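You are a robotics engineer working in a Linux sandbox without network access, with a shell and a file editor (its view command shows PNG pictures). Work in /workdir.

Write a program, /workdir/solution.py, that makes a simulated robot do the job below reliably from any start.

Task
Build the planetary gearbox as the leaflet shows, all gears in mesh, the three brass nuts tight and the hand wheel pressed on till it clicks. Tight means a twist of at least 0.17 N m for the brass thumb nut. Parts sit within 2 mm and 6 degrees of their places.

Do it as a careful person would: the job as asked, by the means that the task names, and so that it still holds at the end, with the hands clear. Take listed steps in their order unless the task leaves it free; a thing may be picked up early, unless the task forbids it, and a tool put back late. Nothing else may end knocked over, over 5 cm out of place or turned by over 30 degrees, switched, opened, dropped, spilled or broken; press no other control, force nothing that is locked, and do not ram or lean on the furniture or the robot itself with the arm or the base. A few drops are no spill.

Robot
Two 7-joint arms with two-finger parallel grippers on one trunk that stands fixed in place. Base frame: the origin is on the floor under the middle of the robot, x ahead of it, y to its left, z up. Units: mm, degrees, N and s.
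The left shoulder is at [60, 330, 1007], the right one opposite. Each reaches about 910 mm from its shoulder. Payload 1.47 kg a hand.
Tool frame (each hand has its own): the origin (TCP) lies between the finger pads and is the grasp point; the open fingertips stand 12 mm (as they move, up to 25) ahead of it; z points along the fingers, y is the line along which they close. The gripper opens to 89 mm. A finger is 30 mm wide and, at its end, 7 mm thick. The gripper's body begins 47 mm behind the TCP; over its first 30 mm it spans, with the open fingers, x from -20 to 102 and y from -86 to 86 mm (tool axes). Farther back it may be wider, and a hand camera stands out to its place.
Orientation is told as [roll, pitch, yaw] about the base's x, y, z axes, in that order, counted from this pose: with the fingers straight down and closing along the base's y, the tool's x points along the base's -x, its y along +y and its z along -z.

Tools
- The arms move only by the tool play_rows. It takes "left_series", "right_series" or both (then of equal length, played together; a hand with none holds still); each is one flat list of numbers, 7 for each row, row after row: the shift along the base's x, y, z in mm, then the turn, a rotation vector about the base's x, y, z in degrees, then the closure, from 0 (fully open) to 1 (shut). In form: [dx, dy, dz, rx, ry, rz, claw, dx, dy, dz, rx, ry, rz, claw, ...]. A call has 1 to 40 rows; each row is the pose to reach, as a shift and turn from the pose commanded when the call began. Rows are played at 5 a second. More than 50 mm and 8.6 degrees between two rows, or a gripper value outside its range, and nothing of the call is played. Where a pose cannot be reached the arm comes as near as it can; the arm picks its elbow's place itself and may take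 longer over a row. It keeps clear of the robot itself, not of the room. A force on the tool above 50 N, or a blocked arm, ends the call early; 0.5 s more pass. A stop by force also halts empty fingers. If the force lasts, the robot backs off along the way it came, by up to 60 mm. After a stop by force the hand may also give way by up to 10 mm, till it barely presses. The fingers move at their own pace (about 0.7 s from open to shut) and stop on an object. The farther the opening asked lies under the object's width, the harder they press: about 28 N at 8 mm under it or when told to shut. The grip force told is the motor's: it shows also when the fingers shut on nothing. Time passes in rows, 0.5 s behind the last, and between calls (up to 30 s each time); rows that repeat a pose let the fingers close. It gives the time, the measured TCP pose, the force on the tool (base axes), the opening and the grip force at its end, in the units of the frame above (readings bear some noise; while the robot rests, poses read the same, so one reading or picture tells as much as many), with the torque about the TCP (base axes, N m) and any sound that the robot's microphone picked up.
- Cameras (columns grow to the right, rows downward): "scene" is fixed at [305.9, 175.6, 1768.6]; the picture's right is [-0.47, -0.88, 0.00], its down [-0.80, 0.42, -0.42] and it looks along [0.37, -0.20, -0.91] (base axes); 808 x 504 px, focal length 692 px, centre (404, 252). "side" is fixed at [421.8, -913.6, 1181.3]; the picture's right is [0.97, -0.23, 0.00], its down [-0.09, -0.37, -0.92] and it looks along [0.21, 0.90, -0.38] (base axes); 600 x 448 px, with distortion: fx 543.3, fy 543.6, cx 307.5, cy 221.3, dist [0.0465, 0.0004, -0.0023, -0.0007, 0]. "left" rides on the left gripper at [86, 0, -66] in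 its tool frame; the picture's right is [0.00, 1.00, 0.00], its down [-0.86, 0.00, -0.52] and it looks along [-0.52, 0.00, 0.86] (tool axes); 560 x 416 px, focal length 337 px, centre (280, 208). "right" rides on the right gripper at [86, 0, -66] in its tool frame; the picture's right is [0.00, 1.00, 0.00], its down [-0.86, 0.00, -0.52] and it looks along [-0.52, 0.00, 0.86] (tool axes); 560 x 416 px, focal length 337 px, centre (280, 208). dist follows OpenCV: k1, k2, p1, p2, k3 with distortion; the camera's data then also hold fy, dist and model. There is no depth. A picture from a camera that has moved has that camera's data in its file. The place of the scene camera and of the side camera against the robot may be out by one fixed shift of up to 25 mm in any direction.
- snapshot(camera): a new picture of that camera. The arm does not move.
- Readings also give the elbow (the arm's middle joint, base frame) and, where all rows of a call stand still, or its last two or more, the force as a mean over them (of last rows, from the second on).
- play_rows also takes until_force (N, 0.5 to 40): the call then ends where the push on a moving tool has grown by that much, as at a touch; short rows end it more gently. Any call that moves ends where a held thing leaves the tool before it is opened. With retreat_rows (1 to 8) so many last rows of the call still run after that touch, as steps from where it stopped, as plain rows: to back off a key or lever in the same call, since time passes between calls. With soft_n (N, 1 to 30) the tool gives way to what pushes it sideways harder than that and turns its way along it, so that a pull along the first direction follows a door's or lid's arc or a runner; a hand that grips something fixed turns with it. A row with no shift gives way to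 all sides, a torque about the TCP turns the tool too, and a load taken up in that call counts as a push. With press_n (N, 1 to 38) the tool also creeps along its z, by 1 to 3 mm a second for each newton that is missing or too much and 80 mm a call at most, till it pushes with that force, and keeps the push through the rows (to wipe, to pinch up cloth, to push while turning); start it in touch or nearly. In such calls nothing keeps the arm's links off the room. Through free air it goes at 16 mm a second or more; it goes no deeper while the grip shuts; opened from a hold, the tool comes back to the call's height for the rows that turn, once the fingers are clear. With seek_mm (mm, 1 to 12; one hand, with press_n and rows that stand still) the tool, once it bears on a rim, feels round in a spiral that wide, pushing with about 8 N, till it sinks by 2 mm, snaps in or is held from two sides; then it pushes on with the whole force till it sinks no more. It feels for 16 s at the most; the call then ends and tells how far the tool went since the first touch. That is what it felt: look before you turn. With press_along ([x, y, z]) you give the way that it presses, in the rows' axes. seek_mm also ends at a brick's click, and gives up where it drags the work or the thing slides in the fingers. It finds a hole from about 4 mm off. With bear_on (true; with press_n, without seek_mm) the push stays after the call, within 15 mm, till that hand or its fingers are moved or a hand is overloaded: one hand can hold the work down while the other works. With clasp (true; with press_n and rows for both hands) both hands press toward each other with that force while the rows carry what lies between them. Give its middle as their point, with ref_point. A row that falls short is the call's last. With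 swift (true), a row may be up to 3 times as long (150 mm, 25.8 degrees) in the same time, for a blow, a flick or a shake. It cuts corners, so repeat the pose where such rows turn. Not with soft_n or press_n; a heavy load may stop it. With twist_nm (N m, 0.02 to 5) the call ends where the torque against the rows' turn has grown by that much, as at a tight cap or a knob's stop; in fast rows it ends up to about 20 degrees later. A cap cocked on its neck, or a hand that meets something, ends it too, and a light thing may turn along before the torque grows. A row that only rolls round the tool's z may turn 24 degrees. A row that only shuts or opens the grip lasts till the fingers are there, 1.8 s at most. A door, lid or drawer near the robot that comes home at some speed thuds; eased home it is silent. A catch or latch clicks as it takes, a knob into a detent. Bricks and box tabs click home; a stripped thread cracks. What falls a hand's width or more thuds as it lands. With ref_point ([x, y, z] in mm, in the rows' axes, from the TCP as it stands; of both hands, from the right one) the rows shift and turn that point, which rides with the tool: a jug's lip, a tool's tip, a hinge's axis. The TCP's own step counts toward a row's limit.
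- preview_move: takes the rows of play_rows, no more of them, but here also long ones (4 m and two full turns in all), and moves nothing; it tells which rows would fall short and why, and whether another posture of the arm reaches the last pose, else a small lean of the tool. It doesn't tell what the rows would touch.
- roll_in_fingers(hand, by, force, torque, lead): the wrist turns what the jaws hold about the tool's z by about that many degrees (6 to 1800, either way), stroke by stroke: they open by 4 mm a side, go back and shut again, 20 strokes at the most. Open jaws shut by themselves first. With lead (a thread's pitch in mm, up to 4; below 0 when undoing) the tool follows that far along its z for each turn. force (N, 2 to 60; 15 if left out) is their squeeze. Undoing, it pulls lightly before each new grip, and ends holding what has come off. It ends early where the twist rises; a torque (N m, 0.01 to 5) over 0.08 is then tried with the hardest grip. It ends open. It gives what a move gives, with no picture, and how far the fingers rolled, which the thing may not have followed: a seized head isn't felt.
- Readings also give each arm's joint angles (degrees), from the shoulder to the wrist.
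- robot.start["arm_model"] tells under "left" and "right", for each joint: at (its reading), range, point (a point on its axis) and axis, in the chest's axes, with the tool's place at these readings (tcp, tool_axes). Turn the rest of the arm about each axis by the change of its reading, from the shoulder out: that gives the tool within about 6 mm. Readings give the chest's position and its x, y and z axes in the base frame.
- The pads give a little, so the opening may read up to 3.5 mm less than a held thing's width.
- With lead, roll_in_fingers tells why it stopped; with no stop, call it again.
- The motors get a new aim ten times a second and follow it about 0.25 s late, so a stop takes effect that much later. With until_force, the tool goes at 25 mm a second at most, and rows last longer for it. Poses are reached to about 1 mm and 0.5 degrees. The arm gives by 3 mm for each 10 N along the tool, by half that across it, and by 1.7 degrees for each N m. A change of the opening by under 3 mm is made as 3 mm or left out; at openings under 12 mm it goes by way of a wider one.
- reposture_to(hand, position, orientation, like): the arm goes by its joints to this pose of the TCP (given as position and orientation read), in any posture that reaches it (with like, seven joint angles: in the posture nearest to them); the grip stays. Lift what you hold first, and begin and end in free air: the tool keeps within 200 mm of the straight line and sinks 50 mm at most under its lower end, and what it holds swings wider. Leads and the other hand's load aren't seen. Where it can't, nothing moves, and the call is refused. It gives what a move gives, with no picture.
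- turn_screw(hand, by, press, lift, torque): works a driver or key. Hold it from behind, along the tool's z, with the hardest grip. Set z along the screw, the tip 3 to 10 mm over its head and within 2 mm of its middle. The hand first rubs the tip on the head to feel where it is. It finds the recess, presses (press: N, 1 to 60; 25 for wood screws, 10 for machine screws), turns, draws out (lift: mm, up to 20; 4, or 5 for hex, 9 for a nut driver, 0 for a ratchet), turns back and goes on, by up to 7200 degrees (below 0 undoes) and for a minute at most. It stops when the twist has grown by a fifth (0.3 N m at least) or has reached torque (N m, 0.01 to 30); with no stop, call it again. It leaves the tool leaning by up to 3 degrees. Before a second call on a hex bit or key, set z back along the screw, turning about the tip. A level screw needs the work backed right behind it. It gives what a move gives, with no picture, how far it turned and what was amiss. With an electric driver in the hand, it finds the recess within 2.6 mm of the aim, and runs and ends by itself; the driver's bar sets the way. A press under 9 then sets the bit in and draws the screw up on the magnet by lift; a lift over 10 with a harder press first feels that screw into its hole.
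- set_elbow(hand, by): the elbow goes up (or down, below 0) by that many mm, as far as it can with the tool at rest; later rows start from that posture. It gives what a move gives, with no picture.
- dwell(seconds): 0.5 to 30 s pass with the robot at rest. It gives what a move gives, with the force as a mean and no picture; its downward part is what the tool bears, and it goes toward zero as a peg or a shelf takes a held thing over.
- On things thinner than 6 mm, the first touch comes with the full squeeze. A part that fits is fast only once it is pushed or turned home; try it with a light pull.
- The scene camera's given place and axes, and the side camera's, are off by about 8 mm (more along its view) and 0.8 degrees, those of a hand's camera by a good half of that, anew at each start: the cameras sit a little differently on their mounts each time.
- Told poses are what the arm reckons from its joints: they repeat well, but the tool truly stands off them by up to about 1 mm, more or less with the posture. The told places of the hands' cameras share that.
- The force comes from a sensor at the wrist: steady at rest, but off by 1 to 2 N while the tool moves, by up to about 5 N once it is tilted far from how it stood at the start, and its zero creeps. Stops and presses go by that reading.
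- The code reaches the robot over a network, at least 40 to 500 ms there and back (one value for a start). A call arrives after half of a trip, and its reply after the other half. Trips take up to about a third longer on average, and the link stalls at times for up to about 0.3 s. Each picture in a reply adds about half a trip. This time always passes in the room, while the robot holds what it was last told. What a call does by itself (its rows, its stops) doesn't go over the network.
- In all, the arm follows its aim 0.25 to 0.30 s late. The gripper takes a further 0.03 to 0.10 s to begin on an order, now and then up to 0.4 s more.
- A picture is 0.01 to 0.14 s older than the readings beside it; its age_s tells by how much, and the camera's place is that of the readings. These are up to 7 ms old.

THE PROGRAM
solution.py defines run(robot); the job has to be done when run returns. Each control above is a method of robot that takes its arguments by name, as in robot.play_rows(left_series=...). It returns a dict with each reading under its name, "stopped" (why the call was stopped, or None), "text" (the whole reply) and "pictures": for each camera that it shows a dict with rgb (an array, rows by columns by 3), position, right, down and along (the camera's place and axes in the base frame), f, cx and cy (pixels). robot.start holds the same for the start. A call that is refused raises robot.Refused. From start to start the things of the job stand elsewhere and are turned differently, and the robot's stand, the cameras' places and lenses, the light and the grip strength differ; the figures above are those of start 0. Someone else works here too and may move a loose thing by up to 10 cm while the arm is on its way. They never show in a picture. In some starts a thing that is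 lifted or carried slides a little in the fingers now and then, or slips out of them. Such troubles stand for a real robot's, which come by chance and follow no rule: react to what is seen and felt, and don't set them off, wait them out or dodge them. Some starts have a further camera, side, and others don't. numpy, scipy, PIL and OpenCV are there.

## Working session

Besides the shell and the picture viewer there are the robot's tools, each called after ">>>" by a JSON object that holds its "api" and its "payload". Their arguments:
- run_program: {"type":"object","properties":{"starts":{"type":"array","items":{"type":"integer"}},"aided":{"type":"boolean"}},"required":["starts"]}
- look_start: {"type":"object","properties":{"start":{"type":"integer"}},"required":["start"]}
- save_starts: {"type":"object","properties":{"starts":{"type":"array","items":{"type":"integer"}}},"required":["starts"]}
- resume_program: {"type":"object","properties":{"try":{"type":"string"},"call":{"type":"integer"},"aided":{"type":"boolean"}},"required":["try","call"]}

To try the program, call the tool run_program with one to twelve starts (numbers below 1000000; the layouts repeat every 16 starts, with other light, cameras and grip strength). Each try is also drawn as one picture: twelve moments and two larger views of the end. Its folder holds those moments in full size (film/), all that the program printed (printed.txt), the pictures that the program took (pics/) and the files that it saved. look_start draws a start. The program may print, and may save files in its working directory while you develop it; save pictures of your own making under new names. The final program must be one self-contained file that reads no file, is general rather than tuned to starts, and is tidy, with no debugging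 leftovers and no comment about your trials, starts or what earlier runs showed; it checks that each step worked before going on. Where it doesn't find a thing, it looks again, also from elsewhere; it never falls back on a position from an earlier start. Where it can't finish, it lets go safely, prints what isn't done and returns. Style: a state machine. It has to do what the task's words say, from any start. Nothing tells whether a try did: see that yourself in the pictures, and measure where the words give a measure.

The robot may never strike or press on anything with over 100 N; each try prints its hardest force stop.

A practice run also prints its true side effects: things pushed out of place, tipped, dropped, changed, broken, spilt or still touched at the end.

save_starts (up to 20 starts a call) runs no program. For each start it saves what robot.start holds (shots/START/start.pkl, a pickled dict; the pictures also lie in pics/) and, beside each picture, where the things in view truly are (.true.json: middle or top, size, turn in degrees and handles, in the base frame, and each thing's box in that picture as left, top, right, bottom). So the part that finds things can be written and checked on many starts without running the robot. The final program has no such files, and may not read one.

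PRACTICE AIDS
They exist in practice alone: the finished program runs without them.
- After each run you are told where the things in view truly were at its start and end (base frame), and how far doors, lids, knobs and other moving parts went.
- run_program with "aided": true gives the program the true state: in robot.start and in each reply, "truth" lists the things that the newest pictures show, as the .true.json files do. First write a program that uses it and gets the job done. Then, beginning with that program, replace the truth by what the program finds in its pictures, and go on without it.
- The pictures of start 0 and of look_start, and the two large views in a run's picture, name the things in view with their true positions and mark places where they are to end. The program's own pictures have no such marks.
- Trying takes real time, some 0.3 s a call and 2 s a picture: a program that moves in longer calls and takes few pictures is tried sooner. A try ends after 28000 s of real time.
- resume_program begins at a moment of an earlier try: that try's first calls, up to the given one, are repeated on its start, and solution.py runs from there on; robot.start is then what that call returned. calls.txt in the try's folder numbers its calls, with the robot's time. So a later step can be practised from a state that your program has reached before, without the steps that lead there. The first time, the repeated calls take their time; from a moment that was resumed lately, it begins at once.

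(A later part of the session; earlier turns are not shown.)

```bash
cd /workdir/dev; cat src/40_arm.py src/50_bench.py src/55_grasp.py
```

```text
# ---------------------------------------------------------------- the arms

WIDEST = 89.0
WRIST_TO_TCP = 247.0
WRIST_OFFSET = 76.0
UPPER_ARM, FOREARM, FOREARM_BEND = 297.7, 351.2, 12.75


class Trouble(Exception):
    """A step did not go as planned."""


class Arm:
    """One arm with its hand and hand camera."""

    def __init__(self, robot, side):
        self.robot = robot
        self.side = side
        self.sign = 1 if side == "left" else -1
        self.reply = robot.start
        self.shoulder = vec(*robot.start["chest position"]) + robot.start["arm_model"][side]["point"][0]
        self.trim = 0 * UP
        self.aim = self.pose
        self.opening = min(self.gap, WIDEST)
        self.mount = np.eye(4)
        self.camera = inverse(self.pose) @ View(robot.start["pictures"][side]).told

    def reading(self, name):
        return self.reply[f"{self.side}_{name}"]

    @property
    def pose(self):
        axes = Rotation.from_euler("xyz", self.reading("orientation"), degrees=True).as_matrix()
        return frame(self.reading("position") + self.trim, axes @ TOOL_AT_REST)

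    @property
    def gap(self):
        return self.reading("finger_gap")

    @property
    def force(self):
        return vec(*self.reading("wrist_force"))

    def azimuth(self, place):
        return bearing_of(place - self.shoulder)

    def spare_reach(self, tool):
        wrist = tool[:3, 3] - WRIST_TO_TCP * tool[:3, 2] - self.shoulder
        along = wrist @ tool[:3, 2]
        return UPPER_ARM + FOREARM - np.hypot(along, norm(wrist - along * tool[:3, 2]) - WRIST_OFFSET)

    def reaches(self, tool, spare=10.0, roll=148.0):
        """Whether the arm takes this pose with its elbow up and its wrist clear of its limits."""
        if self.spare_reach(tool) < spare:
            return False
        z = tool[:3, 2]
        flange = tool[:3, 3] - WRIST_TO_TCP * z - self.shoulder
        forearm = unit(flange)
        for _ in range(3):
            wrist = flange - WRIST_OFFSET * unit(forearm - (forearm @ z) * z)
            cosine = (wrist @ wrist + FOREARM ** 2 - UPPER_ARM ** 2) / (2 * norm(wrist) * FOREARM)
            droop = np.degrees(np.arccos(np.clip(cosine, -1, 1))) + FOREARM_BEND
            forearm = turn(unit(np.cross(UP, wrist)) * droop) @ unit(wrist)
        return (norm(wrist[:2]) > 230 and cosine < 0.995 and 22 < angle_between(forearm, z) < 150
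                and angle_between(forearm - (forearm @ z) * z, tool[:3, 0]) < roll)

    def correct(self, shift):
        """From now on, take the told poses to be out by a further shift."""
        self.trim = self.trim + shift
        self.aim = shifted(self.aim, shift)

    def took(self, reply):
        """Keep the reply of a call that leaves the commanded pose where the tool stands."""
        self.reply = reply
        self.aim = self.pose
        return reply

    def play(self, poses, opening=None, **options):
        """Play the poses as rows. Tells whether the last one was reached."""
        self.opening = self.opening if opening is None else float(np.clip(opening, 0, WIDEST))
        rows = [float(value) for pose in poses for value in (
            *(pose[:3, 3] - self.aim[:3, 3]), *rotvec_of(pose[:3, :3] @ self.aim[:3, :3].T),
            1 - self.opening / WIDEST)]
        self.took(self.robot.play_rows(**{self.side + "_series": rows}, **options))
        miss = inverse(self.pose) @ poses[-1]
        arrived = (not self.reply["stopped"] and "press_n" not in options
                   and norm(miss[:3, 3]) < 6 and norm(rotvec_of(miss[:3, :3])) < 2.5)
        if arrived and (norm(miss[:3, 3]) < 2 or norm(self.force) > 2.5):
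            self.aim = poses[-1]
        return arrived

    def path(self, start, goal, stride=45.0, twist=8.0):
        """Poses along a straight line that turn the hand the way its wrist allows."""
        ends = []
        for pose in (start, goal):
            heading, swing = split(pose[:3, :3] @ HANGING)
            azimuth = self.azimuth(pose[:3, 3])
            ends.append(np.r_[pose[:3, 3], azimuth + wrap(heading - azimuth), swing])
        change = ends[1] - ends[0]
        count = int(np.ceil(max(1, norm(change[:3]) / stride, (abs(change[3]) + norm(change[4:])) / twist)))
        steps = [ends[0] + change * k / count for k in range(1, count + 1)]
        return [frame(step[:3], tool_axes(step[3], step[4:])) for step in steps]

    def follow(self, poses, opening=None, **options):
        return all(self.play(poses[k:k + 40], opening, **options) for k in range(0, len(poses), 40))

    def move(self, goal, opening=None, stride=45.0, **options):
        return self.follow(self.path(self.aim, goal, stride), opening, **options)

    def shift(self, shift, stride=45.0, **options):
        return self.move(shifted(self.aim, shift), stride=stride, **options)

    def set_fingers(self, opening):
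        self.play([self.aim] * 2, opening)

    def within_reach(self, tool):
        """The pose, drawn toward the shoulder as far as it has to be."""
        while self.spare_reach(tool) < 8:
            tool = shifted(tool, -3 * unit((tool[:3, 3] - self.shoulder) * FLAT))
        return tool

    def unload(self):
        """Rise until the hand no longer presses."""
        for _ in range(4):
            if self.force[2] < 2:
                break
            self.play([shifted(self.aim, UP * self.force[2] * 0.65)])
        self.aim = self.pose

    def settle(self, goal, radius=1.5):
        """Circle in on a pose, which frees the joints of their friction, until the tool is truly there."""
        aim = goal
        for _ in range(2):
            swirl = [shifted(aim, polar(radius, 72 * k) * (1 - k / 12)) for k in range(13)]
            self.follow(self.path(self.aim, aim, 4.0) + swirl)
            miss = goal[:3, 3] - self.pose[:3, 3]
            if norm(miss[:2]) < 0.4 and abs(miss[2]) < 1.2:
                break
            aim = shifted(aim, np.clip(0.8 * miss, -3, 3))

    def raise_elbow(self):
        if abs(self.reading("joint angles")[2]) > 25:
            self.reply = self.robot.set_elbow(hand=self.side, by=150)

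    def rest_pose(self):
        place = self.shoulder + polar(450, 20 * self.sign, -10)
        return frame(place, tool_axes(self.azimuth(place)))

    def reposture(self):
        """Go by the joints to the rest pose, with the elbow up and the wrist in the middle of its range."""
        pose = self.rest_pose()
        orientation = Rotation.from_matrix(pose[:3, :3] @ TOOL_AT_REST).as_euler("xyz", degrees=True)
        self.took(self.robot.reposture_to(hand=self.side, position=pose[:3, 3].tolist(),
                                          orientation=orientation.tolist(), like=[-20, -10, 0, 120, 0, 68, 0]))

    def look(self):
        picture = self.robot.snapshot(camera=self.side)["pictures"][self.side]
        return View(dict(picture, position=picture["position"] + self.trim), self.mount, self.pose, self.gap)

    def viewpoint(self, target, distance, heading, swing=(0, 0, 0)):
        """The hand's pose that has the target in the middle of its camera's picture."""
        axes = tool_axes(heading, swing)
        return frame(target - axes @ carry(self.camera, UP * distance), axes)

    def lean(self, place, angle):
        """The swing that lets the fingers point away from the shoulder, which adds reach."""
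        return angle * np.cross(unit((place - self.shoulder) * FLAT), UP)
# ---------------------------------------------------------------- what lies on the bench

HOUSING_TOP = 36.4
COUNTS = {PLANET: 6, RING: 2, NUT: 3}
STALE = 1.5
BOX_ALLOWANCE = vec(0.8, 0.8, 1, 1, 2, 2, 2.5, 2.5, 2.5, 2.5, 2.5, 2.5, 3, 8, 6)
BOX_CORNERS = np.array(list(itertools.product((0.0, 1.0), repeat=3)))


def box_corners(pose, boxes):
    return carry(pose, boxes[..., :1, :] + BOX_CORNERS * (boxes[..., 1:, :] - boxes[..., :1, :]))


def lowest_of_hand(tool, gap):
    return (box_corners(tool, gripper_boxes(round(gap)))[..., 2].min(1) - BOX_ALLOWANCE).min()


class Thing:
    """A part, or some other thing, where it was last seen; doubt is how far off that may be."""

    def __init__(self, shape, pose, doubt=0.0):
        self.shape = shape
        self.pose = pose
        self.doubt = doubt

    @property
    def middle(self):
        return self.shape.middle(self.pose)


class Bench:
    """The board, the loose things on and around it, and the parts built on the base, in the base's frame."""

    def __init__(self, board):
        self.board = board
        self.leaflet = None
        self.table = np.array([-BOARD_HALF - 10, BOARD_HALF + (110, 10)])
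        self.base = None
        self.built = []
        self.things = []

    @property
    def level(self):
        return self.board[2, 3]

    def follow_base(self, pose):
        """Correct where the whole bench stands, now that the base's pose is better known."""
        shift = pose[:3, 3] - self.base.pose[:3, 3]
        self.board, self.leaflet = shifted(self.board, shift), shifted(self.leaflet, shift)
        self.base.pose = level_pose(pose)

    def inside(self, points):
        """How far points lie inside the board's outline."""
        return (BOARD_HALF - abs(carry(inverse(self.board), points)[..., :2])).min(-1)

    def on_table(self, points):
        """How far points lie inside the part of the table that is looked over."""
        local = carry(inverse(self.board), points)[..., :2]
        return np.minimum(local - self.table[0], self.table[1] - local).min(-1)

    def floor(self, points):
        return np.where(self.inside(points) > 0, self.level, self.level - BOARD_THICKNESS)

    def levels(self, middles, radius):
        """The heights on which a part's lowest point may rest, each with the middles for which it can."""
        inside = self.inside(middles)
        levels = [(self.level, inside > -3), (self.level - BOARD_THICKNESS, inside < 0.6 * radius)]
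        if self.base:
            over = abs(carry(inverse(self.base.pose), middles)[:, :2]).max(1) < 65
            levels += [(z, over) for z in np.arange(self.level + 10, self.top + 5, 6.5)]
        return [(level, where) for level, where in levels if where.any()]

    def gearbox(self):
        return [self.base] + [Thing(part.shape, self.base.pose @ part.pose) for part in self.built]

    def fitted(self, shape):
        return [part for part in self.built if part.shape is shape]

    @property
    def top(self):
        """The height of the gearbox's top, not counting the studs and the shaft."""
        heights = [part.pose[2, 3] + part.shape.height for part in self.built if part.shape is not SUN]
        return self.level + max(heights + [HOUSING_TOP])

    def loose(self, shape):
        return [thing for thing in self.things if thing.shape is shape]

    def add(self, shape, pose):
        """Note a part; if that makes one too many of its kind, the one noted longest ago has been moved."""
        same = self.loose(shape)
        if same and len(same) + len(self.fitted(shape)) >= COUNTS.get(shape, 1):
            same[0].doubt = STALE
        self.things.append(Thing(shape, pose))
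        return self.things[-1]

    def overlaps(self, shape, pose):
        """Whether a part in this pose would take the place of something known."""
        return any(norm(thing.middle - shape.middle(pose)) < 0.5 * min(thing.shape.radius, shape.radius)
                   for thing in self.around() if thing.shape in GRIPS)

    def around(self, without=None):
        return [thing for thing in self.gearbox() + self.things if thing is not without]

    def blockers(self, place, without=None):
        """What may hide something at a place, as (shape, pose)."""
        return [(thing.shape, thing.pose) for thing in self.around(without)
                if thing.doubt < 1 and norm((thing.middle - place)[:2]) < 70 + thing.shape.radius]

    def cloud(self, place, reach, without=None):
        """Points on everything near a place, each with its doubt as a fourth column."""
        clouds = []
        for thing in [Thing(BOARD, self.board), Thing(LEAFLET, self.leaflet, 4.0)] + self.around(without):
            points = carry(thing.pose, thing.shape.skin)
            clouds.append(np.c_[points, np.full(len(points), thing.doubt)])
        cloud = np.vstack(clouds)
        return cloud[norm(cloud[:, :2] - place[:2], axis=1) < reach]

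    def clearance(self, tool, gap, cloud, load=None):
        """How much more room than it needs the hand has, with a box for its load if it has one."""
        boxes, allowance = gripper_boxes(round(gap)), BOX_ALLOWANCE
        if load is not None:
            boxes, allowance = np.vstack([boxes, load[None]]), np.r_[allowance, 1.0]
        corners = box_corners(tool, boxes)
        room = ((corners[..., 2] - self.floor(corners)).min(1) - allowance).min()
        cloud = cloud[cloud[:, 2] > corners[..., 2].min() - 25]
        if room > 0 and len(cloud):
            points = carry(inverse(tool), cloud[:, :3]).astype(np.float32)
            for (low, high), needed in zip(boxes.astype(np.float32), allowance):
                outside = np.maximum(np.maximum(low - points, points - high), 0)
                room = min(room, (np.sqrt((outside * outside).sum(1)) - cloud[:, 3]).min() - needed)
        return room

    def route(self, arm, goal, gap, load=None, without=None):
        """Poses that lift the hand, take it across no higher than it has to be, and lower it on the goal."""
        margin, least = (15, 55) if load is None else (9, 18)
        line = [arm.aim] + arm.path(arm.aim, goal, 22.0)
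        cloud = self.cloud((arm.aim[:3, 3] + goal[:3, 3]) / 2, norm((goal - arm.aim)[:2, 3]) / 2 + 170, without)
        depth = gripper_boxes(round(gap))[0] if load is None else load
        lifts = []
        for pose in line:
            near = cloud[norm(cloud[:, :2] - pose[:2, 3], axis=1) < 150]
            bottom = box_corners(pose, depth)[:, 2].min()
            lift = max(0, self.level + least - bottom)
            while lift < 200 and self.clearance(arm.within_reach(shifted(pose, UP * lift)), gap, near, load) < margin:
                lift += 10
            lifts.append(lift)
        spacing = abs(np.arange(len(line))[:, None] - np.arange(len(line)))
        lifts = (np.array(lifts) - 12 * np.maximum(spacing - 2, 0)).max(1)
        raised = [arm.within_reach(shifted(pose, UP * lift)) for pose, lift in zip(line, lifts)]
        corners = [arm.aim] + raised + [goal]
        return [pose for a, b in zip(corners, corners[1:]) for pose in arm.path(a, b, 30.0, 8.3)]

    def viewpoints(self, arm, target, distance):
        """Poses, one for each side it can be seen from, in which the open hand looks at a target."""
        cloud, poses = self.cloud(target, 220), []
        for side in range(-135, 136, 45):
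            for farther, lean in sorted(itertools.product((0, 25, 50, 80), range(0, 41, 5)), key=sum):
                pose = arm.viewpoint(target, distance + farther, arm.azimuth(target) + side, arm.lean(target, lean))
                if arm.reaches(pose) and self.clearance(pose, WIDEST, cloud) > 12:
                    poses.append(pose)
                    break
        return poses

    def free_spots(self, arm, part, keep_off=()):
        """Places within easy reach of an arm where a part can be set down, the best first."""
        grid = np.array([(x, y, 0.0) for x in np.arange(35 - BOARD_HALF[0], BOARD_HALF[0], 12)
                         for y in np.arange(-BOARD_HALF[1] - 130, BOARD_HALF[1] + 131, 12)])
        spots = carry(self.board, grid)
        spots[:, 2] = self.floor(spots)
        spots = spots[norm((spots - arm.shoulder)[:, :2], axis=1) < 680]
        inside = self.inside(spots)
        room = np.minimum(np.where(inside > 0, inside + 8, -inside), self.on_table(spots) - 15)
        for thing in self.around(part) + list(keep_off):
            away = norm((spots - thing.pose[:3, 3])[:, :2], axis=1) - thing.shape.radius - thing.doubt
            room = np.minimum(room, away - (12 if thing.shape is BASE else 0))
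        room -= part.shape.radius
        merit = np.minimum(room, 35) - 0.03 * norm(spots - part.middle, axis=1) - 8 * (spots[:, 2] < self.level - 1)
        chosen = []
        for k in np.argsort(-merit):
            if room[k] > 4 and len(chosen) < 3 and all(norm(spots[k] - spot) > 40 for spot in chosen):
                chosen.append(spots[k])
        return chosen
# ---------------------------------------------------------------- how the parts are held


class Grip:
    """The round band by which a part is taken, and how it is best held for fitting.

    tips is the fingertips' height on the part, topples the tilt from which it still falls upright,
    and rests are further tilts in which it stays when it is let go.
    """

    def __init__(self, width, band, tips, every=15, first=0, topples=0, rests=()):
        self.width = width
        self.band = band
        self.middle = sum(band) / 2
        self.depth = self.middle - tips
        self.angles = np.arange(first, 360, every)
        self.topples = topples
        self.rests = rests

    @property
    def opening(self):
        return min(WIDEST, self.width + 9)

    def tool(self, angle, pitch, across, depth):
        """The tool's pose in the part's frame, the band's middle lying across and deep in the pads."""
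        axes = turn(UP * angle) @ turn((0, -pitch, 0)) @ HANGING
        return frame(UP * self.middle - axes @ vec(across, 0, fingertip(self.width) - depth), axes)

    def is_firm(self, pitch, across, depth):
        """Whether enough of the band lies on the pads."""
        along = np.linspace(*self.band, 25) - self.middle
        x, z = across + along * np.sin(np.radians(pitch)), depth + along * np.cos(np.radians(pitch))
        length = self.band[1] - self.band[0]
        return np.mean((abs(x) < 13.5) & (z > 0) & (z < 30)) * length >= min(0.8 * length, 4.2)


GRIPS = {
    BASE: Grip(80.8, (27, 36), tips=29.5, every=60),
    LARGE_BEARING: Grip(31.7, (0, 8), tips=3.0, topples=45),
    SMALL_BEARING: Grip(21.6, (0, 7), tips=2.3, topples=45),
    OUTPUT_CARRIER: Grip(58.1, (19.4, 24.2), tips=18.0, every=10),
    MIDDLE_CARRIER: Grip(58.1, (12.3, 17.1), tips=11.0, every=10),
    PLANET: Grip(24.2, (0, 11), tips=2.3, every=30, first=15, topples=40),
    SUN: Grip(7.8, (14, 48), tips=24.0, topples=20),
    RING: Grip(80.8, (0, 18), tips=5.0, every=60, topples=20),
    COVER: Grip(31.6, (6, 15), tips=7.3, topples=20),
    NUT: Grip(23.6, (4.9, 14.2), tips=5.5, topples=10, rests=(40, 50, 90, 100)),
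    SPACER: Grip(14.8, (0, 10), tips=2.3, topples=30),
    WHEEL: Grip(46.0, (10.2, 19.5), tips=9.0, every=30, first=15, topples=10),
}
ACROSS = (0, 3, -3, 5, -5, 8, -8, 10.5, -10.5)
APPROACH = 35.0


class Plan:
    """How an arm is to take a thing, and where to: onto a seat on the base, or to a rest on the bench."""

    def __init__(self, cost, arm, thing, tool, seat=None, rest=None):
        self.cost = cost
        self.arm = arm
        self.thing = thing
        self.tool = tool
        self.seat = seat
        self.rest = rest


def cheapest(plans):
    return min((plan for plan in plans if plan), key=lambda plan: plan.cost, default=None)


def backed_off(tool, distance):
    return shifted(tool, -distance * tool[:3, 2])


def swivel_of(arm, tool, wanted=0.0):
    """How far the hand's camera is turned from a wanted way, counted from straight ahead of the shoulder."""
    return abs(wrap(bearing_of(tool[:3, 0]) - arm.azimuth(tool[:3, 3])) - wanted)


def grasp_options(arm, thing, pitches, depths):
    """The grasps within the arm's reach, as (cost, angle, pitch, across, depth), the cheapest first."""
    grip, options = GRIPS[thing.shape], []
    for angle, pitch in itertools.product(grip.angles, pitches):
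        tool = thing.pose @ grip.tool(angle, pitch, 0, grip.depth)
        slant, roll = 180 - tilt_of(tool), abs(90 - angle_between(tool[:3, 1], UP))
        if slant < 62 and arm.reaches(tool) and arm.reaches(shifted(backed_off(tool, APPROACH), UP * 15), 6):
            cost = (0.03 * abs(pitch) + 0.02 * slant + 0.04 * roll + 0.003 * swivel_of(arm, tool)
                    + 8 / arm.spare_reach(tool))
            options += [(cost + 0.06 * abs(across) + 0.25 * abs(deeper), angle, pitch, across, grip.depth + deeper)
                        for across in ACROSS for deeper in depths if grip.is_firm(pitch, across, grip.depth + deeper)]
    return sorted(options)


def best_grasp(bench, arm, thing, pitches, depths, goal_for):
    """The best plan to take a thing; goal_for(held) gives the cost and the goal of a hold, if it has one."""
    grip, shape = GRIPS[thing.shape], thing.shape
    own = carry(thing.pose, shape.skin[norm(shape.skin[:, :2], axis=1) > grip.width / 2 + 1])
    cloud = np.vstack([bench.cloud(thing.middle, 170, thing), np.c_[own, np.zeros(len(own))]])
    best, goals = None, {}
    for cost, angle, *hold in grasp_options(arm, thing, pitches, depths):
        kind = (angle % (shape.period or 1), *hold)
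        if best and cost > best.cost:
            break
        if kind in goals and goals[kind] is None:
            continue
        tool, room = thing.pose @ grip.tool(angle, *hold), 4.0
        for back, gap in ((0, grip.width), (0, grip.opening), (15, grip.opening), (APPROACH, grip.opening)):
            room = min(room, bench.clearance(backed_off(tool, back), gap, cloud)) if room > 0 else room
        if room > 0 and kind not in goals:
            goals[kind] = goal_for(inverse(grip.tool(angle, *hold)))
        if room > 0 and goals[kind]:
            best = cheapest([best, Plan(cost + 0.3 * (4 - room) + goals[kind][0], arm, thing, tool, **goals[kind][1])])
    return best


def best_seat(bench, arm, step, seats, cloud, held):
    """Of the seats that are all the same to the gearbox, the easiest for the hand."""
    grip, best = GRIPS[step.shape], None
    tools = [(bench.base.pose @ seat @ inverse(held), seat) for seat in seats]
    for tool, seat in sorted(tools, key=lambda item: swivel_of(arm, item[0], step.swivel)):
        cost = 0.004 * swivel_of(arm, tool, step.swivel) + 15 / max(arm.spare_reach(tool), 1)
        above = shifted(tool, UP * (step.entry - step.height + 25))
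        if (best and cost > best[0]) or not (arm.reaches(tool, 15) and arm.reaches(above)):
            continue
        room = min(bench.clearance(shifted(tool, UP * (step.short + up)), gap, cloud)
                   for up, gap in ((0.5, grip.width), (0.5, grip.opening), (12, grip.opening)))
        if room > 0 and (best is None or cost + 0.3 * max(0, 3 - room) < best[0]):
            best = (cost + 0.3 * max(0, 3 - room), {"seat": seat})
    return best


def best_rest(bench, arm, shape, tilts, spots, held):
    """How to set a held part down on one of the spots, given with their clouds, at the least of the tilts."""
    grip = GRIPS[shape]
    upright = turn(-swing_to(tool_axes(0) @ held[:3, 2])) @ tool_axes(0)
    way = -np.sign(held[0, 2])
    for tilt, drop in itertools.product(tilts, (0, 1.5, 3) if grip.topples else (0,)):
        low = frame(axes=upright @ turn((0, way * tilt, 0)))
        low = shifted(low, UP * (drop - shape.lowest(low @ held)) - shape.middle(low @ held) * FLAT)
        if min(lowest_of_hand(low, gap) for gap in (grip.width, grip.opening)) < 0:
            continue
        for (rank, (spot, cloud)), side in itertools.product(enumerate(spots), (0, 45, -45, 90, -90, 130, -130)):
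            tool = shifted(spin(arm.azimuth(spot) + side) @ low, spot)
            if (arm.reaches(tool, 20) and arm.reaches(shifted(backed_off(tool, APPROACH), UP * 20))
                    and all(bench.clearance(tool, gap, cloud) > 0 for gap in (grip.width, grip.opening))):
                return 0.3 * rank + 0.06 * tilt + 0.4 * drop, {"rest": tool}
    return None


def plan_fitting(bench, arms, thing, step):
    """A plan that takes a part straight to its seat, held nearly square to the hand."""
    seats, cloud = seats_for(bench, step), bench.cloud(bench.base.middle, 220, thing)
    return cheapest(best_grasp(bench, arm, thing, (0,) if step.shape is NUT else range(-15, 16, 5), (0, -1.5),
                               functools.partial(best_seat, bench, arm, step, seats, cloud)) for arm in arms)


def spots_for(bench, arm, thing, keep_off=()):
    return [(spot, bench.cloud(spot, 170, thing)) for spot in bench.free_spots(arm, thing, keep_off)]


def plan_moving(bench, arms, thing, keep_off=()):
    """A plan that sets a part down in a free place within easy reach, upright or at least nearer to it."""
    grip, plans = GRIPS[thing.shape], []
    tilts = [*range(0, grip.topples + 1, 5), *(tilt for tilt in grip.rests if tilt < tilt_of(thing.pose) - 30)]
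    for arm in arms:
        spots = spots_for(bench, arm, thing, keep_off)
        plans.append(best_grasp(bench, arm, thing, range(-175, 180, 5), (0, -1.5, -3, 2),
                                functools.partial(best_rest, bench, arm, thing.shape, tilts, spots)))
    return cheapest(plans)


def plan_shifting_base(bench, arms, place):
    """A plan that takes the base, upright, to a new place."""
    def goal_for(arm, held):
        tool = place @ inverse(held)
        return (0, {"rest": tool}) if arm.reaches(shifted(tool, UP * 40)) else None

    return cheapest(best_grasp(bench, arm, bench.base, range(-20, 21, 5), (0,), functools.partial(goal_for, arm))
                    for arm in arms)
```

```bash
cd /workdir/dev; cat src/60_finding.py
```

```text
# ---------------------------------------------------------------- finding things

# Colours are log ratios of red and of blue to green, counted from those of the board; shadows hardly change them.
WOOD = vec(0.33, -0.28)
GREY = vec(0.16, 0.04)
HUES = {"teal": 180, "blue": 135, "yellow": -76, "orange": -37, "red": -2}
TINTS = {
    RING: ("teal",), OUTPUT_CARRIER: ("blue",), MIDDLE_CARRIER: ("yellow",), NUT: ("yellow", "grey"),
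    PLANET: ("orange",), WHEEL: ("red",), BASE: ("grey",), COVER: ("grey",), STAND: ("grey",),
    LARGE_BEARING: ("grey",), SUN: ("grey",), SMALL_BEARING: ("grey", "red"), SPACER: ("grey",),
}
SHINY = (LARGE_BEARING, SMALL_BEARING, SUN)


def disc(radius):
    return cv2.getStructuringElement(cv2.MORPH_ELLIPSE, (2 * int(round(radius)) + 1,) * 2)


def opened(mask, radius):
    return cv2.morphologyEx(mask.astype(np.uint8), cv2.MORPH_OPEN, disc(radius))


def wood_colour(view):
    """The commonest colour among the brighter pixels of a wide picture."""
    colours = view.chroma[view.light > np.median(view.light)]
    counts, *edges = np.histogram2d(*colours.T, bins=50, range=[(-1, 1), (-1.4, 0.6)])
    peak = np.unravel_index(cv2.GaussianBlur(counts, (0, 0), 1).argmax(), counts.shape)
    guess = vec(edges[0][peak[0]], edges[1][peak[1]]) + 0.02
    return np.median(colours[norm(colours - guess, axis=1) < 0.1], 0)


def find_board(view):
    """The pose of the board's top in a wide picture; its known length tells how far below the camera it is."""
    wood = wood_colour(view)
    brightness = np.median(view.light[norm(view.chroma - wood, axis=2) < 0.08])
    green = (norm(view.chroma - wood + WOOD, axis=2) < 0.14) & (view.light > brightness - 0.9)
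    count, labels, stats, _ = cv2.connectedComponentsWithStats(opened(green, 3))
    for label in 1 + np.argsort(-stats[1:, cv2.CC_STAT_AREA])[:3]:
        spots = view.on_level(np.argwhere(labels == label)[:, ::-1], view.eye[2] - 1000)
        corners = cv2.boxPoints(cv2.minAreaRect(spots[:, :2].astype(np.float32)))
        short, long = sorted((corners[1] - corners[0], corners[2] - corners[1]), key=norm)
        middle = view.eye + (vec(*corners.mean(0), spots[0, 2]) - view.eye) * 2 * BOARD_HALF[1] / norm(long)
        if abs(norm(short) / norm(long) - BOARD_HALF[0] / BOARD_HALF[1]) < 0.05:
            pose = frame(middle, join(wrap(bearing_of(short), 180)))
            pose = fit(BOARD, pose, [view], vec(30, 30, 30, 0.01, 0.01, 5), spans=(5, 4, 3, 2))
            if support(BOARD, pose, [view]) > 0.3:
                return pose
    return None


def find_leaflet(view, board):
    """The leaflet's pose, from the step between paper and wood along its lower edge and its sides."""
    paper = np.clip(norm(view.chroma - wood_colour(view), axis=2) / 0.2, 0, 1).astype(np.float32)
    half = LEAFLET_SIZE[0] / 2
    border = [(0, y, 0, 0, 1) for y in np.linspace(-half + 8, half - 8, 24)]
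    border += [(0, side * half, z, -side, 0) for z in np.linspace(10, 130, 8) for side in (1, -1)]
    border = np.array(border)
    inward = np.c_[0 * border[:, 0], border[:, 3:]] * 5
    places = carry(board, np.array([(BOARD_HALF[0] + x, y, -BOARD_THICKNESS)
                                    for x in range(5, 160, 4) for y in range(-240, 241, 5)]))
    best = (-1, None)
    for heading in np.arange(-26, 26.1, 2) + heading_of(board):
        axes = turn(UP * heading) @ turn((0, LEAFLET_LEAN, 0))
        inner, outer = (view.lookup(paper, places[:, None] + (border[:, :3] + way) @ axes.T)
                        for way in (inward, -inward))
        step = (inner - outer).mean(1)
        if step.max() > best[0]:
            best = (step.max(), frame(places[step.argmax()], axes))
    return fit(LEAFLET, best[1], [view], vec(5, 5, 0.01, 0.01, 0.01, 1), spans=(3, 2, 2))


def read(bench, view):
    """Mark what the view shows: 1 for a thing, -1 for bare board or table, 0 where there is no telling."""
    to_board = inverse(bench.board)
    eye = carry(to_board, view.eye).astype(np.float32)
    rays = (view.rays(view.pixels()) @ to_board[:3, :3].T).astype(np.float32)
    top, foot = (eye[:2] + rays[..., :2] * (z - eye[2]) / np.minimum(rays[..., 2:], -0.05)
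                 for z in (0, -BOARD_THICKNESS))
    fringe = 1.5 + 1.5 / view.scale(view.on_level(view.centre, bench.level))
    depth, foot_depth = (np.minimum(*np.moveaxis(BOARD_HALF - abs(spots), -1, 0)) for spots in (top, foot))
    on_board, on_table = depth > fringe, depth < -fringe
    view.on_side = ~on_board & (foot_depth > -fringe)
    clear = ~masked_off(bench, view)
    view.known = clear & (on_board | cv2.inRange(foot, *map(tuple, bench.table)).astype(bool))
    chroma, light, wood = against_background(view, view.known & on_board, view.known & on_table & ~view.on_side)
    along = chroma @ wood / (wood @ wood)
    from_board = np.maximum(length(chroma) / 0.09, light / 0.6)
    from_wood = length(chroma - np.clip(along, 0.9, 1.35)[..., None] * wood) / 0.19
    from_either = length(chroma - np.clip(along, 0, 1.5)[..., None] * wood) / 0.2
    apart = np.where(on_board, from_board, np.where(on_table, from_wood, from_either))
    usual = cv2.medianBlur(cv2.resize(light, None, fx=1 / 12, fy=1 / 12, interpolation=cv2.INTER_AREA), 5)
    dimness = cv2.resize(np.clip(usual, -0.6, 0.3), light.shape[::-1]) - light
    apart = np.maximum(apart, dimness / np.where(view.on_side, 1.8, 1.05))
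    view.foreground = np.clip(4 * (apart - 1), np.clip(4 * dimness - 1.5, -1, -0.1), 1).astype(np.float32) * view.known
    view.wooden = np.where(clear, np.where((from_wood < 1) & (light > -1), 1, -1), 0).astype(np.float32)
    offset = chroma - GREY.astype(np.float32)
    nearest = np.argmax([offset @ polar(1, angle)[:2].astype(np.float32) for angle in HUES.values()], 0)
    coloured = length(offset) > 0.3
    view.tints = {name: np.uint8(coloured & (nearest == k)) for k, name in enumerate(HUES)}
    view.tints["grey"] = np.uint8(~coloured)
    view.likeness = {}


def length(image):
    return np.hypot(image[..., 0], image[..., 1])


def against_background(view, on_board, on_table):
    """The view's colours and brightness counted from the bare board's, and the colour of the wood."""
    areas = [area[::3, ::3] for area in (on_board, on_table)]
    board, wood = (np.median(view.chroma[::3, ::3][area], 0) if area.sum() > 400 else None for area in areas)
    if board is None:
        board = 0 * WOOD if wood is None else wood - WOOD
    if wood is None or norm(wood - board - WOOD) > 0.2:
        wood = board + WOOD
    lights = view.light[::3, ::3][areas[0] | areas[1]]
    brightness = np.percentile(lights, 60) if len(lights) else np.median(view.light)
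    return view.chroma - np.float32(board), view.light - np.float32(brightness), np.float32(wood - board)


def table_around(bench, views):
    """How far the table's top goes on before and beside the board, as far as that matters."""
    table = bench.table.copy()
    for end, axis in ((0, 0), (0, 1), (1, 1)):
        away = np.arange(8, 170.0)
        local = np.full((len(away), 60, 3), -BOARD_THICKNESS)
        local[..., axis] = (2 * end - 1) * (BOARD_HALF[axis] + away[:, None])
        local[..., 1 - axis] = np.linspace(-1, 1, 60) * BOARD_HALF[1 - axis]
        votes = sum(view.lookup(view.wooden, carry(bench.board, local)).sum(1) for view in views)
        table[end, axis] = local[max(np.cumsum(votes).argmax() - 2, 0), 0, axis]
    return table


def masked_off(bench, view):
    """The pixels taken up by the hand, the leaflet and the prop behind it."""
    coarse = view.pixels(4)
    rays = view.rays(coarse.reshape(-1, 2))
    to_sheet = inverse(bench.leaflet)
    eye, local = carry(to_sheet, view.eye), rays @ to_sheet[:3, :3].T
    spot = eye - local * eye[0] / np.maximum(local[:, :1], 1e-3)
    mask = (abs(spot[:, 1:] - (0, LEAFLET_SIZE[1] / 2)) < LEAFLET_SIZE / 2 + 9).all(1)
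    foot = carry(inverse(level_pose(bench.leaflet)), view.on_level(coarse.reshape(-1, 2), bench.leaflet[2, 3]))
    mask |= (foot[:, 0] > 0) & (abs(foot[:, 1]) < LEAFLET_SIZE[0] / 2 + 12 + foot[:, 0])
    mask |= view.behind_fingers(view.eye + 400 * rays, margin=2.5)
    mask = mask.reshape(coarse.shape[:2]).astype(np.float32)
    return cv2.resize(mask, view.light.shape[::-1]) > 0.2


def likeness(view, shape):
    """The foreground, where it has the colour of a part. Bright steel mirrors the ground, so that counts less."""
    key = TINTS[shape], shape in SHINY
    if key not in view.likeness:
        matching = np.any([view.tints[tint] for tint in TINTS[shape]], 0)
        values = np.where(matching | (view.foreground < 0), view.foreground, -0.15 * view.foreground)
        view.likeness[key] = np.maximum(values, -0.4 if shape in SHINY else -1)
    return view.likeness[key]


def cell_of(shape):
    return max(0.7, shape.size / 16)


def square_grid(count):
    steps = np.arange(-count, count + 1.0)
    return np.stack(np.meshgrid(steps, steps), -1)


def facing_plane(view, place):
    """Two directions across the line of sight to a place."""
    sight = unit(place - view.eye)
    across = unit(np.cross(view.axes[:, 1], sight))
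    return np.array([across, np.cross(sight, across)])


def silhouette(view, shape, pose, points):
    """Which of the points lie on a line of sight through the part."""
    to_part = inverse(pose)
    beyond = carry(to_part, view.eye + 2 * (points.reshape(-1, 3) - view.eye))
    return shape.hides(beyond, carry(to_part, view.eye), margin=0.3).reshape(points.shape[:-1])


def likely_poses(shape, near, reach, views, attitudes, levels):
    """For each attitude the resting pose whose silhouettes cover most of the part's colour, the best first."""
    step = cell_of(shape)
    inner = int(shape.size / step) + 2
    outer = int((reach + 25) / step)
    shifts = square_grid(int(reach / step)).reshape(-1, 2) * step
    shifts = np.c_[shifts, 0 * shifts[:, 0]][norm(shifts, axis=1) <= reach]
    levels, patches = levels(near + shifts, shape.radius), []
    for view in views:
        basis = facing_plane(view, near)
        patch = view.lookup(likeness(view, shape), near + square_grid(inner + outer) @ basis * step)
        patches.append((view, basis, patch, near + square_grid(inner) @ basis * step))
    found = []
    for axes in attitudes:
        pose = frame(near - axes[:, 2] * shape.height / 2, axes)
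        lowest = shape.lowest(pose)
        moves = np.vstack([shifts[where] + UP * (level - lowest) for level, where in levels])
        total = np.zeros(len(moves))
        for view, basis, patch, plane in patches:
            cover = cv2.matchTemplate(patch, silhouette(view, shape, pose, plane).astype(np.float32), cv2.TM_CCORR)
            sight = near - view.eye
            cells = moves @ basis.T / step / (1 + moves @ sight / (sight @ sight))[:, None]
            columns, rows = np.clip(np.round(cells).astype(int) + outer, 0, 2 * outer).T
            total += cover[rows, columns]
        found.append((total.max(), shifted(pose, moves[total.argmax()])))
    return [pose for _, pose in sorted(found, key=lambda item: -item[0])]


def best_heading(shape, pose, views, others, span=2):
    if not shape.period:
        return pose
    step = np.degrees(0.7 * span / views[0].scale(pose[:3, 3]) / min(shape.radius, 50))
    turns = np.linspace(0, shape.period, int(np.ceil(shape.period / step)), endpoint=False)
    return max((pose @ spin(angle) for angle in turns), key=lambda p: support(shape, p, views, others, span))


class Match:
    """A part fitted to the views from a rough pose, and rated by how well they bear it out."""

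    def __init__(self, shape, pose, views, others, slack, spans):
        self.shape = shape
        self.pose, seen = fit_with_play(shape, pose, views, slack, spans, others)
        shares = np.concatenate([confirmed(view, shape, pose, others) for pose, view in zip(seen, views)])
        self.support = shares.sum() / max(len(shares), 25)
        evidence = max((shares - 0.25).sum() / len(views), 1)
        self.discord = max(norm((pose - self.pose)[:3, 3]) for pose in seen)
        values, tinted = np.concatenate([coverage(shape, pose, view) for pose, view in zip(seen, views)], 1)
        self.fill = values.sum() / max(np.maximum(abs(values), 0.2).sum(), 1)
        self.area = np.maximum(values, 0).sum() * cell_of(shape) ** 2 / len(views)
        self.coloured = tinted.sum() > 0.06 * (values > 0).sum()
        self.standing = tilt_of(self.pose) < 0.1
        self.merit = (0.6 * self.support + 0.25 * np.log(evidence) + 0.15 * self.fill + 0.2 * np.log(max(self.area, 1))
                      - 0.05 * max(self.discord - 1, 0) + 0.09 * self.standing)

    @property
    def likely(self):
        return self.support > 0.4 and self.fill > 0.15 and self.coloured and self.discord < 5

    @property
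    def sure(self):
        return self.likely and self.support > 0.56 and self.fill > 0.3


def coverage(shape, pose, view):
    """The likeness within a part's silhouette, and where that shows the part's main tint."""
    step, middle = cell_of(shape), shape.middle(pose)
    plane = middle + square_grid(int(shape.size / step) + 2) @ facing_plane(view, middle) * step
    values, tinted = (view.lookup(image, plane) for image in (likeness(view, shape), view.tints[TINTS[shape][0]]))
    return np.array([values, tinted * (values > 0)])[:, silhouette(view, shape, pose, plane)]


def settled(bench, shape, pose, views, others):
    """The match for a pose that is nearly right; a part that stands on the board or the table stands level."""
    slack = vec(6, 6, 4 if len(views) > 1 else 0.2, 6, 6, 20)
    match = Match(shape, pose, views, others, slack, (4, 3, 2, 2))
    if shape.reversible and tilt_of(match.pose) > 90:
        match.pose = shape.reversed(match.pose)
    middle = shape.middle(match.pose)
    floor = float(bench.floor(middle))
    if tilt_of(match.pose) < 12 and abs(middle[2] - shape.height / 2 - floor) < 4.5:
        upright = level_pose(shifted(match.pose, middle - match.pose[:3, 3]))
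        upright[2, 3] = floor
        standing = Match(shape, upright, views, others, vec(6, 6, 0.001, 0.001, 0.001, 20), (4, 3, 2, 2))
        feet = carry(standing.pose, shape.skin[shape.skin[:, 2] < BOARD_THICKNESS - 1])
        if standing.support > match.support - 0.06 and bench.floor(feet + (middle - feet) * 0.1).max() <= floor:
            return standing
    return match


def refine(bench, shape, pose, views, others):
    """The match for a rough pose. One view alone cannot tell a part's height."""
    slack = vec(6, 6, 4 if len(views) > 1 else 0.2, 6, 6, 20)
    wide = int(np.clip(3 * views[0].scale(pose[:3, 3]), 3, 8))
    pose = best_heading(shape, pose, views, others, wide)
    pose, seen = fit_with_play(shape, pose, views, slack, (wide, wide, 4, 3), others)
    return settled(bench, shape, pose @ inverse(seen[0]) @ best_heading(shape, seen[0], views[:1], others), views, others)


def flat_attitudes(shape):
    return [np.eye(3)] + ([] if shape.reversible else [turn((180, 0, 0))])


def leaning_attitudes(shape):
    tilts = (8, 16, 26) if shape.radius > 45 else range(15, 91 if shape.reversible else 151, 15)
    return [turn(polar(tilt, way)) for tilt in tilts for way in range(0, 360, 20)]


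def search(bench, shape, near, reach, views, attitudes, without=None):
    """The best match of a part lying near a place in one of the attitudes."""
    poses = []
    for pose in likely_poses(shape, near, reach, views, attitudes, bench.levels):
        apart = all(angle_between(pose[:3, 2], other[:3, 2]) > 300 / shape.size for other in poses)
        if len(poses) < 5 and apart:
            poses.append(pose)
    others = bench.blockers(near, without)
    return max((refine(bench, shape, pose, views, others) for pose in poses), key=lambda match: match.merit)


def polish(bench, match, views, without=None):
    """Shake a match out of the false fits that look-alike edges offer."""
    shape, random = match.shape, np.random.default_rng(0)
    others = bench.blockers(shape.middle(match.pose), without)
    since_better = 0
    while since_better < (8 if match.sure else 20) and match.support < 0.8:
        step = random.normal(size=6) * np.repeat((1.6, 130 / shape.size), 3)
        other = refine(bench, shape, nudged(match.pose, shape.middle(match.pose), np.eye(3), step), views, others)
        since_better = 0 if other.merit > match.merit + 0.015 else since_better + 1
        match = max(match, other, key=lambda match: match.merit)
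    return match


def views_of(bench, place, radius, views, without=None):
    """Up to three views that show a place well, from sides that differ."""
    points = place + np.array([polar(radius, angle, z) for angle in range(0, 360, 45) for z in (-6, 10)])
    others = [item for item in bench.blockers(place, without) if norm((item[1][:3, 3] - place)[:2]) > radius + 10]
    rated = [(view.shows(points, others).mean(), view) for view in views]
    rated = [(share ** 4 * unit(view.eye - place)[2] / norm(view.eye - place), view)
             for share, view in rated if share > 0.6]
    chosen = []
    for _, view in sorted(rated, key=lambda item: -item[0]):
        if len(chosen) < 3 and all(angle_between(view.eye - place, other.eye - place) > 12 for other in chosen):
            chosen.append(view)
    return chosen


def stamp(mask, view, thing):
    """Mark the pixels that a thing accounts for."""
    points = carry(thing.pose, thing.shape.skin)
    radius = (3.5 + thing.doubt) * view.scale(thing.middle)
    pixels = view.project(points)
    pixels = pixels[((pixels > -radius) & (pixels < view.size + radius)).all(1)]
    for x, y in np.unique(np.round(pixels / 2).astype(int), axis=0) * 2:
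        cv2.circle(mask, (int(x), int(y)), int(radius + 1.5), 1, -1)


class Blob:
    """A patch of one colour that nothing known accounts for."""

    def __init__(self, bench, view, tint, mask):
        self.view, self.tint, self.mask = view, tint, mask
        pixels = np.argwhere(mask)[:, ::-1]
        self.spots = view.on_level(pixels, float(bench.floor(view.on_level(pixels.mean(0), bench.level))) + 9)
        self.place = self.spots.mean(0)
        self.radius = norm(self.spots - self.place, axis=1).max()
        self.area = len(pixels) / view.scale(self.place) ** 2
        self.cut = view.known[cv2.dilate(mask.astype(np.uint8), disc(2)) > 0].mean() < 0.98 or (
            (pixels.min(0) < 2) | (pixels.max(0) > view.size - 3)).any()


def blobs_in(bench, view, explained):
    scale = view.scale(view.on_level(view.centre, bench.level))
    fresh = (view.foreground > 0) & (explained == 0)
    found = []
    for tint, area in view.tints.items():
        mask = cv2.morphologyEx(area * fresh, cv2.MORPH_CLOSE, disc(1.2 * scale))
        count, labels, stats, _ = cv2.connectedComponentsWithStats(opened(mask, 1.6 * scale))
        found += [Blob(bench, view, tint, labels == k) for k in range(1, count) if stats[k, 4] > 45 * scale ** 2]
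    return [blob for blob in found if blob.area > 55 and view.on_side[blob.mask].mean() < 0.8]


def identify(bench, blob, views):
    """The best match of any part that a blob may belong to."""
    shapes = [shape for shape, tints in TINTS.items()
              if blob.tint in tints and shape is not BASE and blob.area > 0.3 * shape.radius ** 2]
    if not shapes:
        return None
    views = views_of(bench, blob.place, min(blob.radius, 45), views) or [blob.view]
    matches = []
    for attitudes in (flat_attitudes, leaning_attitudes):
        for shape in shapes:
            reach = min(abs(blob.radius - shape.radius), 30) + shape.height / 3 + 9
            matches.append(search(bench, shape, blob.place, reach, views, attitudes(shape)))
        matches.sort(key=lambda match: -match.merit - match.coloured)
        if matches[0].sure and matches[0].standing and matches[0].area > 0.7 * blob.area:
            return matches[0]
    matches = [polish(bench, match, views) for match in matches[:3] if match.merit > matches[0].merit - 0.4]
    return max((match for match in matches if match.likely), key=lambda match: match.merit, default=None)


def clutter(bench, blob):
    """A stand-in for something that is no part of the job, to keep the hands off it."""
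    shape = Shape("clutter", min(1.5 * blob.radius, 45))
    outline = np.unique(np.round((blob.spots - blob.place)[:, :2] / 4), axis=0) * 4
    shape.skin = np.array([(x, y, z) for x, y in outline for z in np.linspace(2, shape.height, 5)])
    return Thing(shape, frame(blob.place - UP * 9), doubt=2.0)


def still_there(bench, thing, views):
    """Whether the views leave room for a thing where it was; two of them also correct its pose."""
    views = views_of(bench, thing.middle, min(thing.shape.radius, 45), views, thing)
    if not views or thing.shape not in TINTS:
        return not views
    if len(views) == 1:
        return coverage(thing.shape, thing.pose, views[0])[0].sum() >= 0
    match = settled(bench, thing.shape, thing.pose, views, bench.blockers(thing.middle, thing))
    if match.sure:
        thing.pose, thing.doubt = match.pose, 0.0
    return match.sure


def examine(bench, thing, views):
    """Make sure of how a part lies, from close views of it."""
    shape = thing.shape
    match = settled(bench, shape, thing.pose, views, bench.blockers(thing.middle, thing))
    if not (match.standing and match.support > 0.7):
        rivals = [search(bench, shape, thing.middle, 8, views, attitudes(shape), thing)
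                  for attitudes in (flat_attitudes, leaning_attitudes)]
        match = polish(bench, max([match] + rivals, key=lambda match: match.merit), views, thing)
    thing.pose = match.pose
    return match.sure


def update(bench, views, near=UP, reach=np.inf):
    """Bring the loose things within some reach of a place up to date with what the views show."""
    bench.things = [thing for thing in bench.things
                    if norm((thing.middle - near)[:2]) > reach or still_there(bench, thing, views)]
    explained = {view: np.zeros(view.light.shape, np.uint8) for view in views}
    for view, thing in itertools.product(views, bench.around()):
        stamp(explained[view], view, thing)
    blobs = [blob for view in views for blob in blobs_in(bench, view, explained[view])
             if norm((blob.place - near)[:2]) < reach + 20]
    unknown = []
    for blob in sorted(blobs, key=lambda blob: (blob.cut, blob.tint == "grey", -blob.area)):
        if (explained[blob.view][blob.mask] > 0).mean() > 0.5:
            continue
        if sum(norm(other.place - blob.place) < 15 for other in unknown) > 1:
            continue
        match = identify(bench, blob, views)
        if match and not bench.overlaps(match.shape, match.pose):
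            thing = bench.add(match.shape, match.pose)
            for view in views:
                stamp(explained[view], view, thing)
        else:
            unknown.append(blob)
    for blob in unknown:
        votes = [view.lookup(view.foreground * (1 - explained[view]), blob.spots[None, ::3]).mean() for view in views]
        if blob.area > 120 and sum(vote > 0.3 for vote in votes) > 1 and sum(votes) > 0:
            bench.things.append(clutter(bench, blob))
            for view in views:
                stamp(explained[view], view, bench.things[-1])
```

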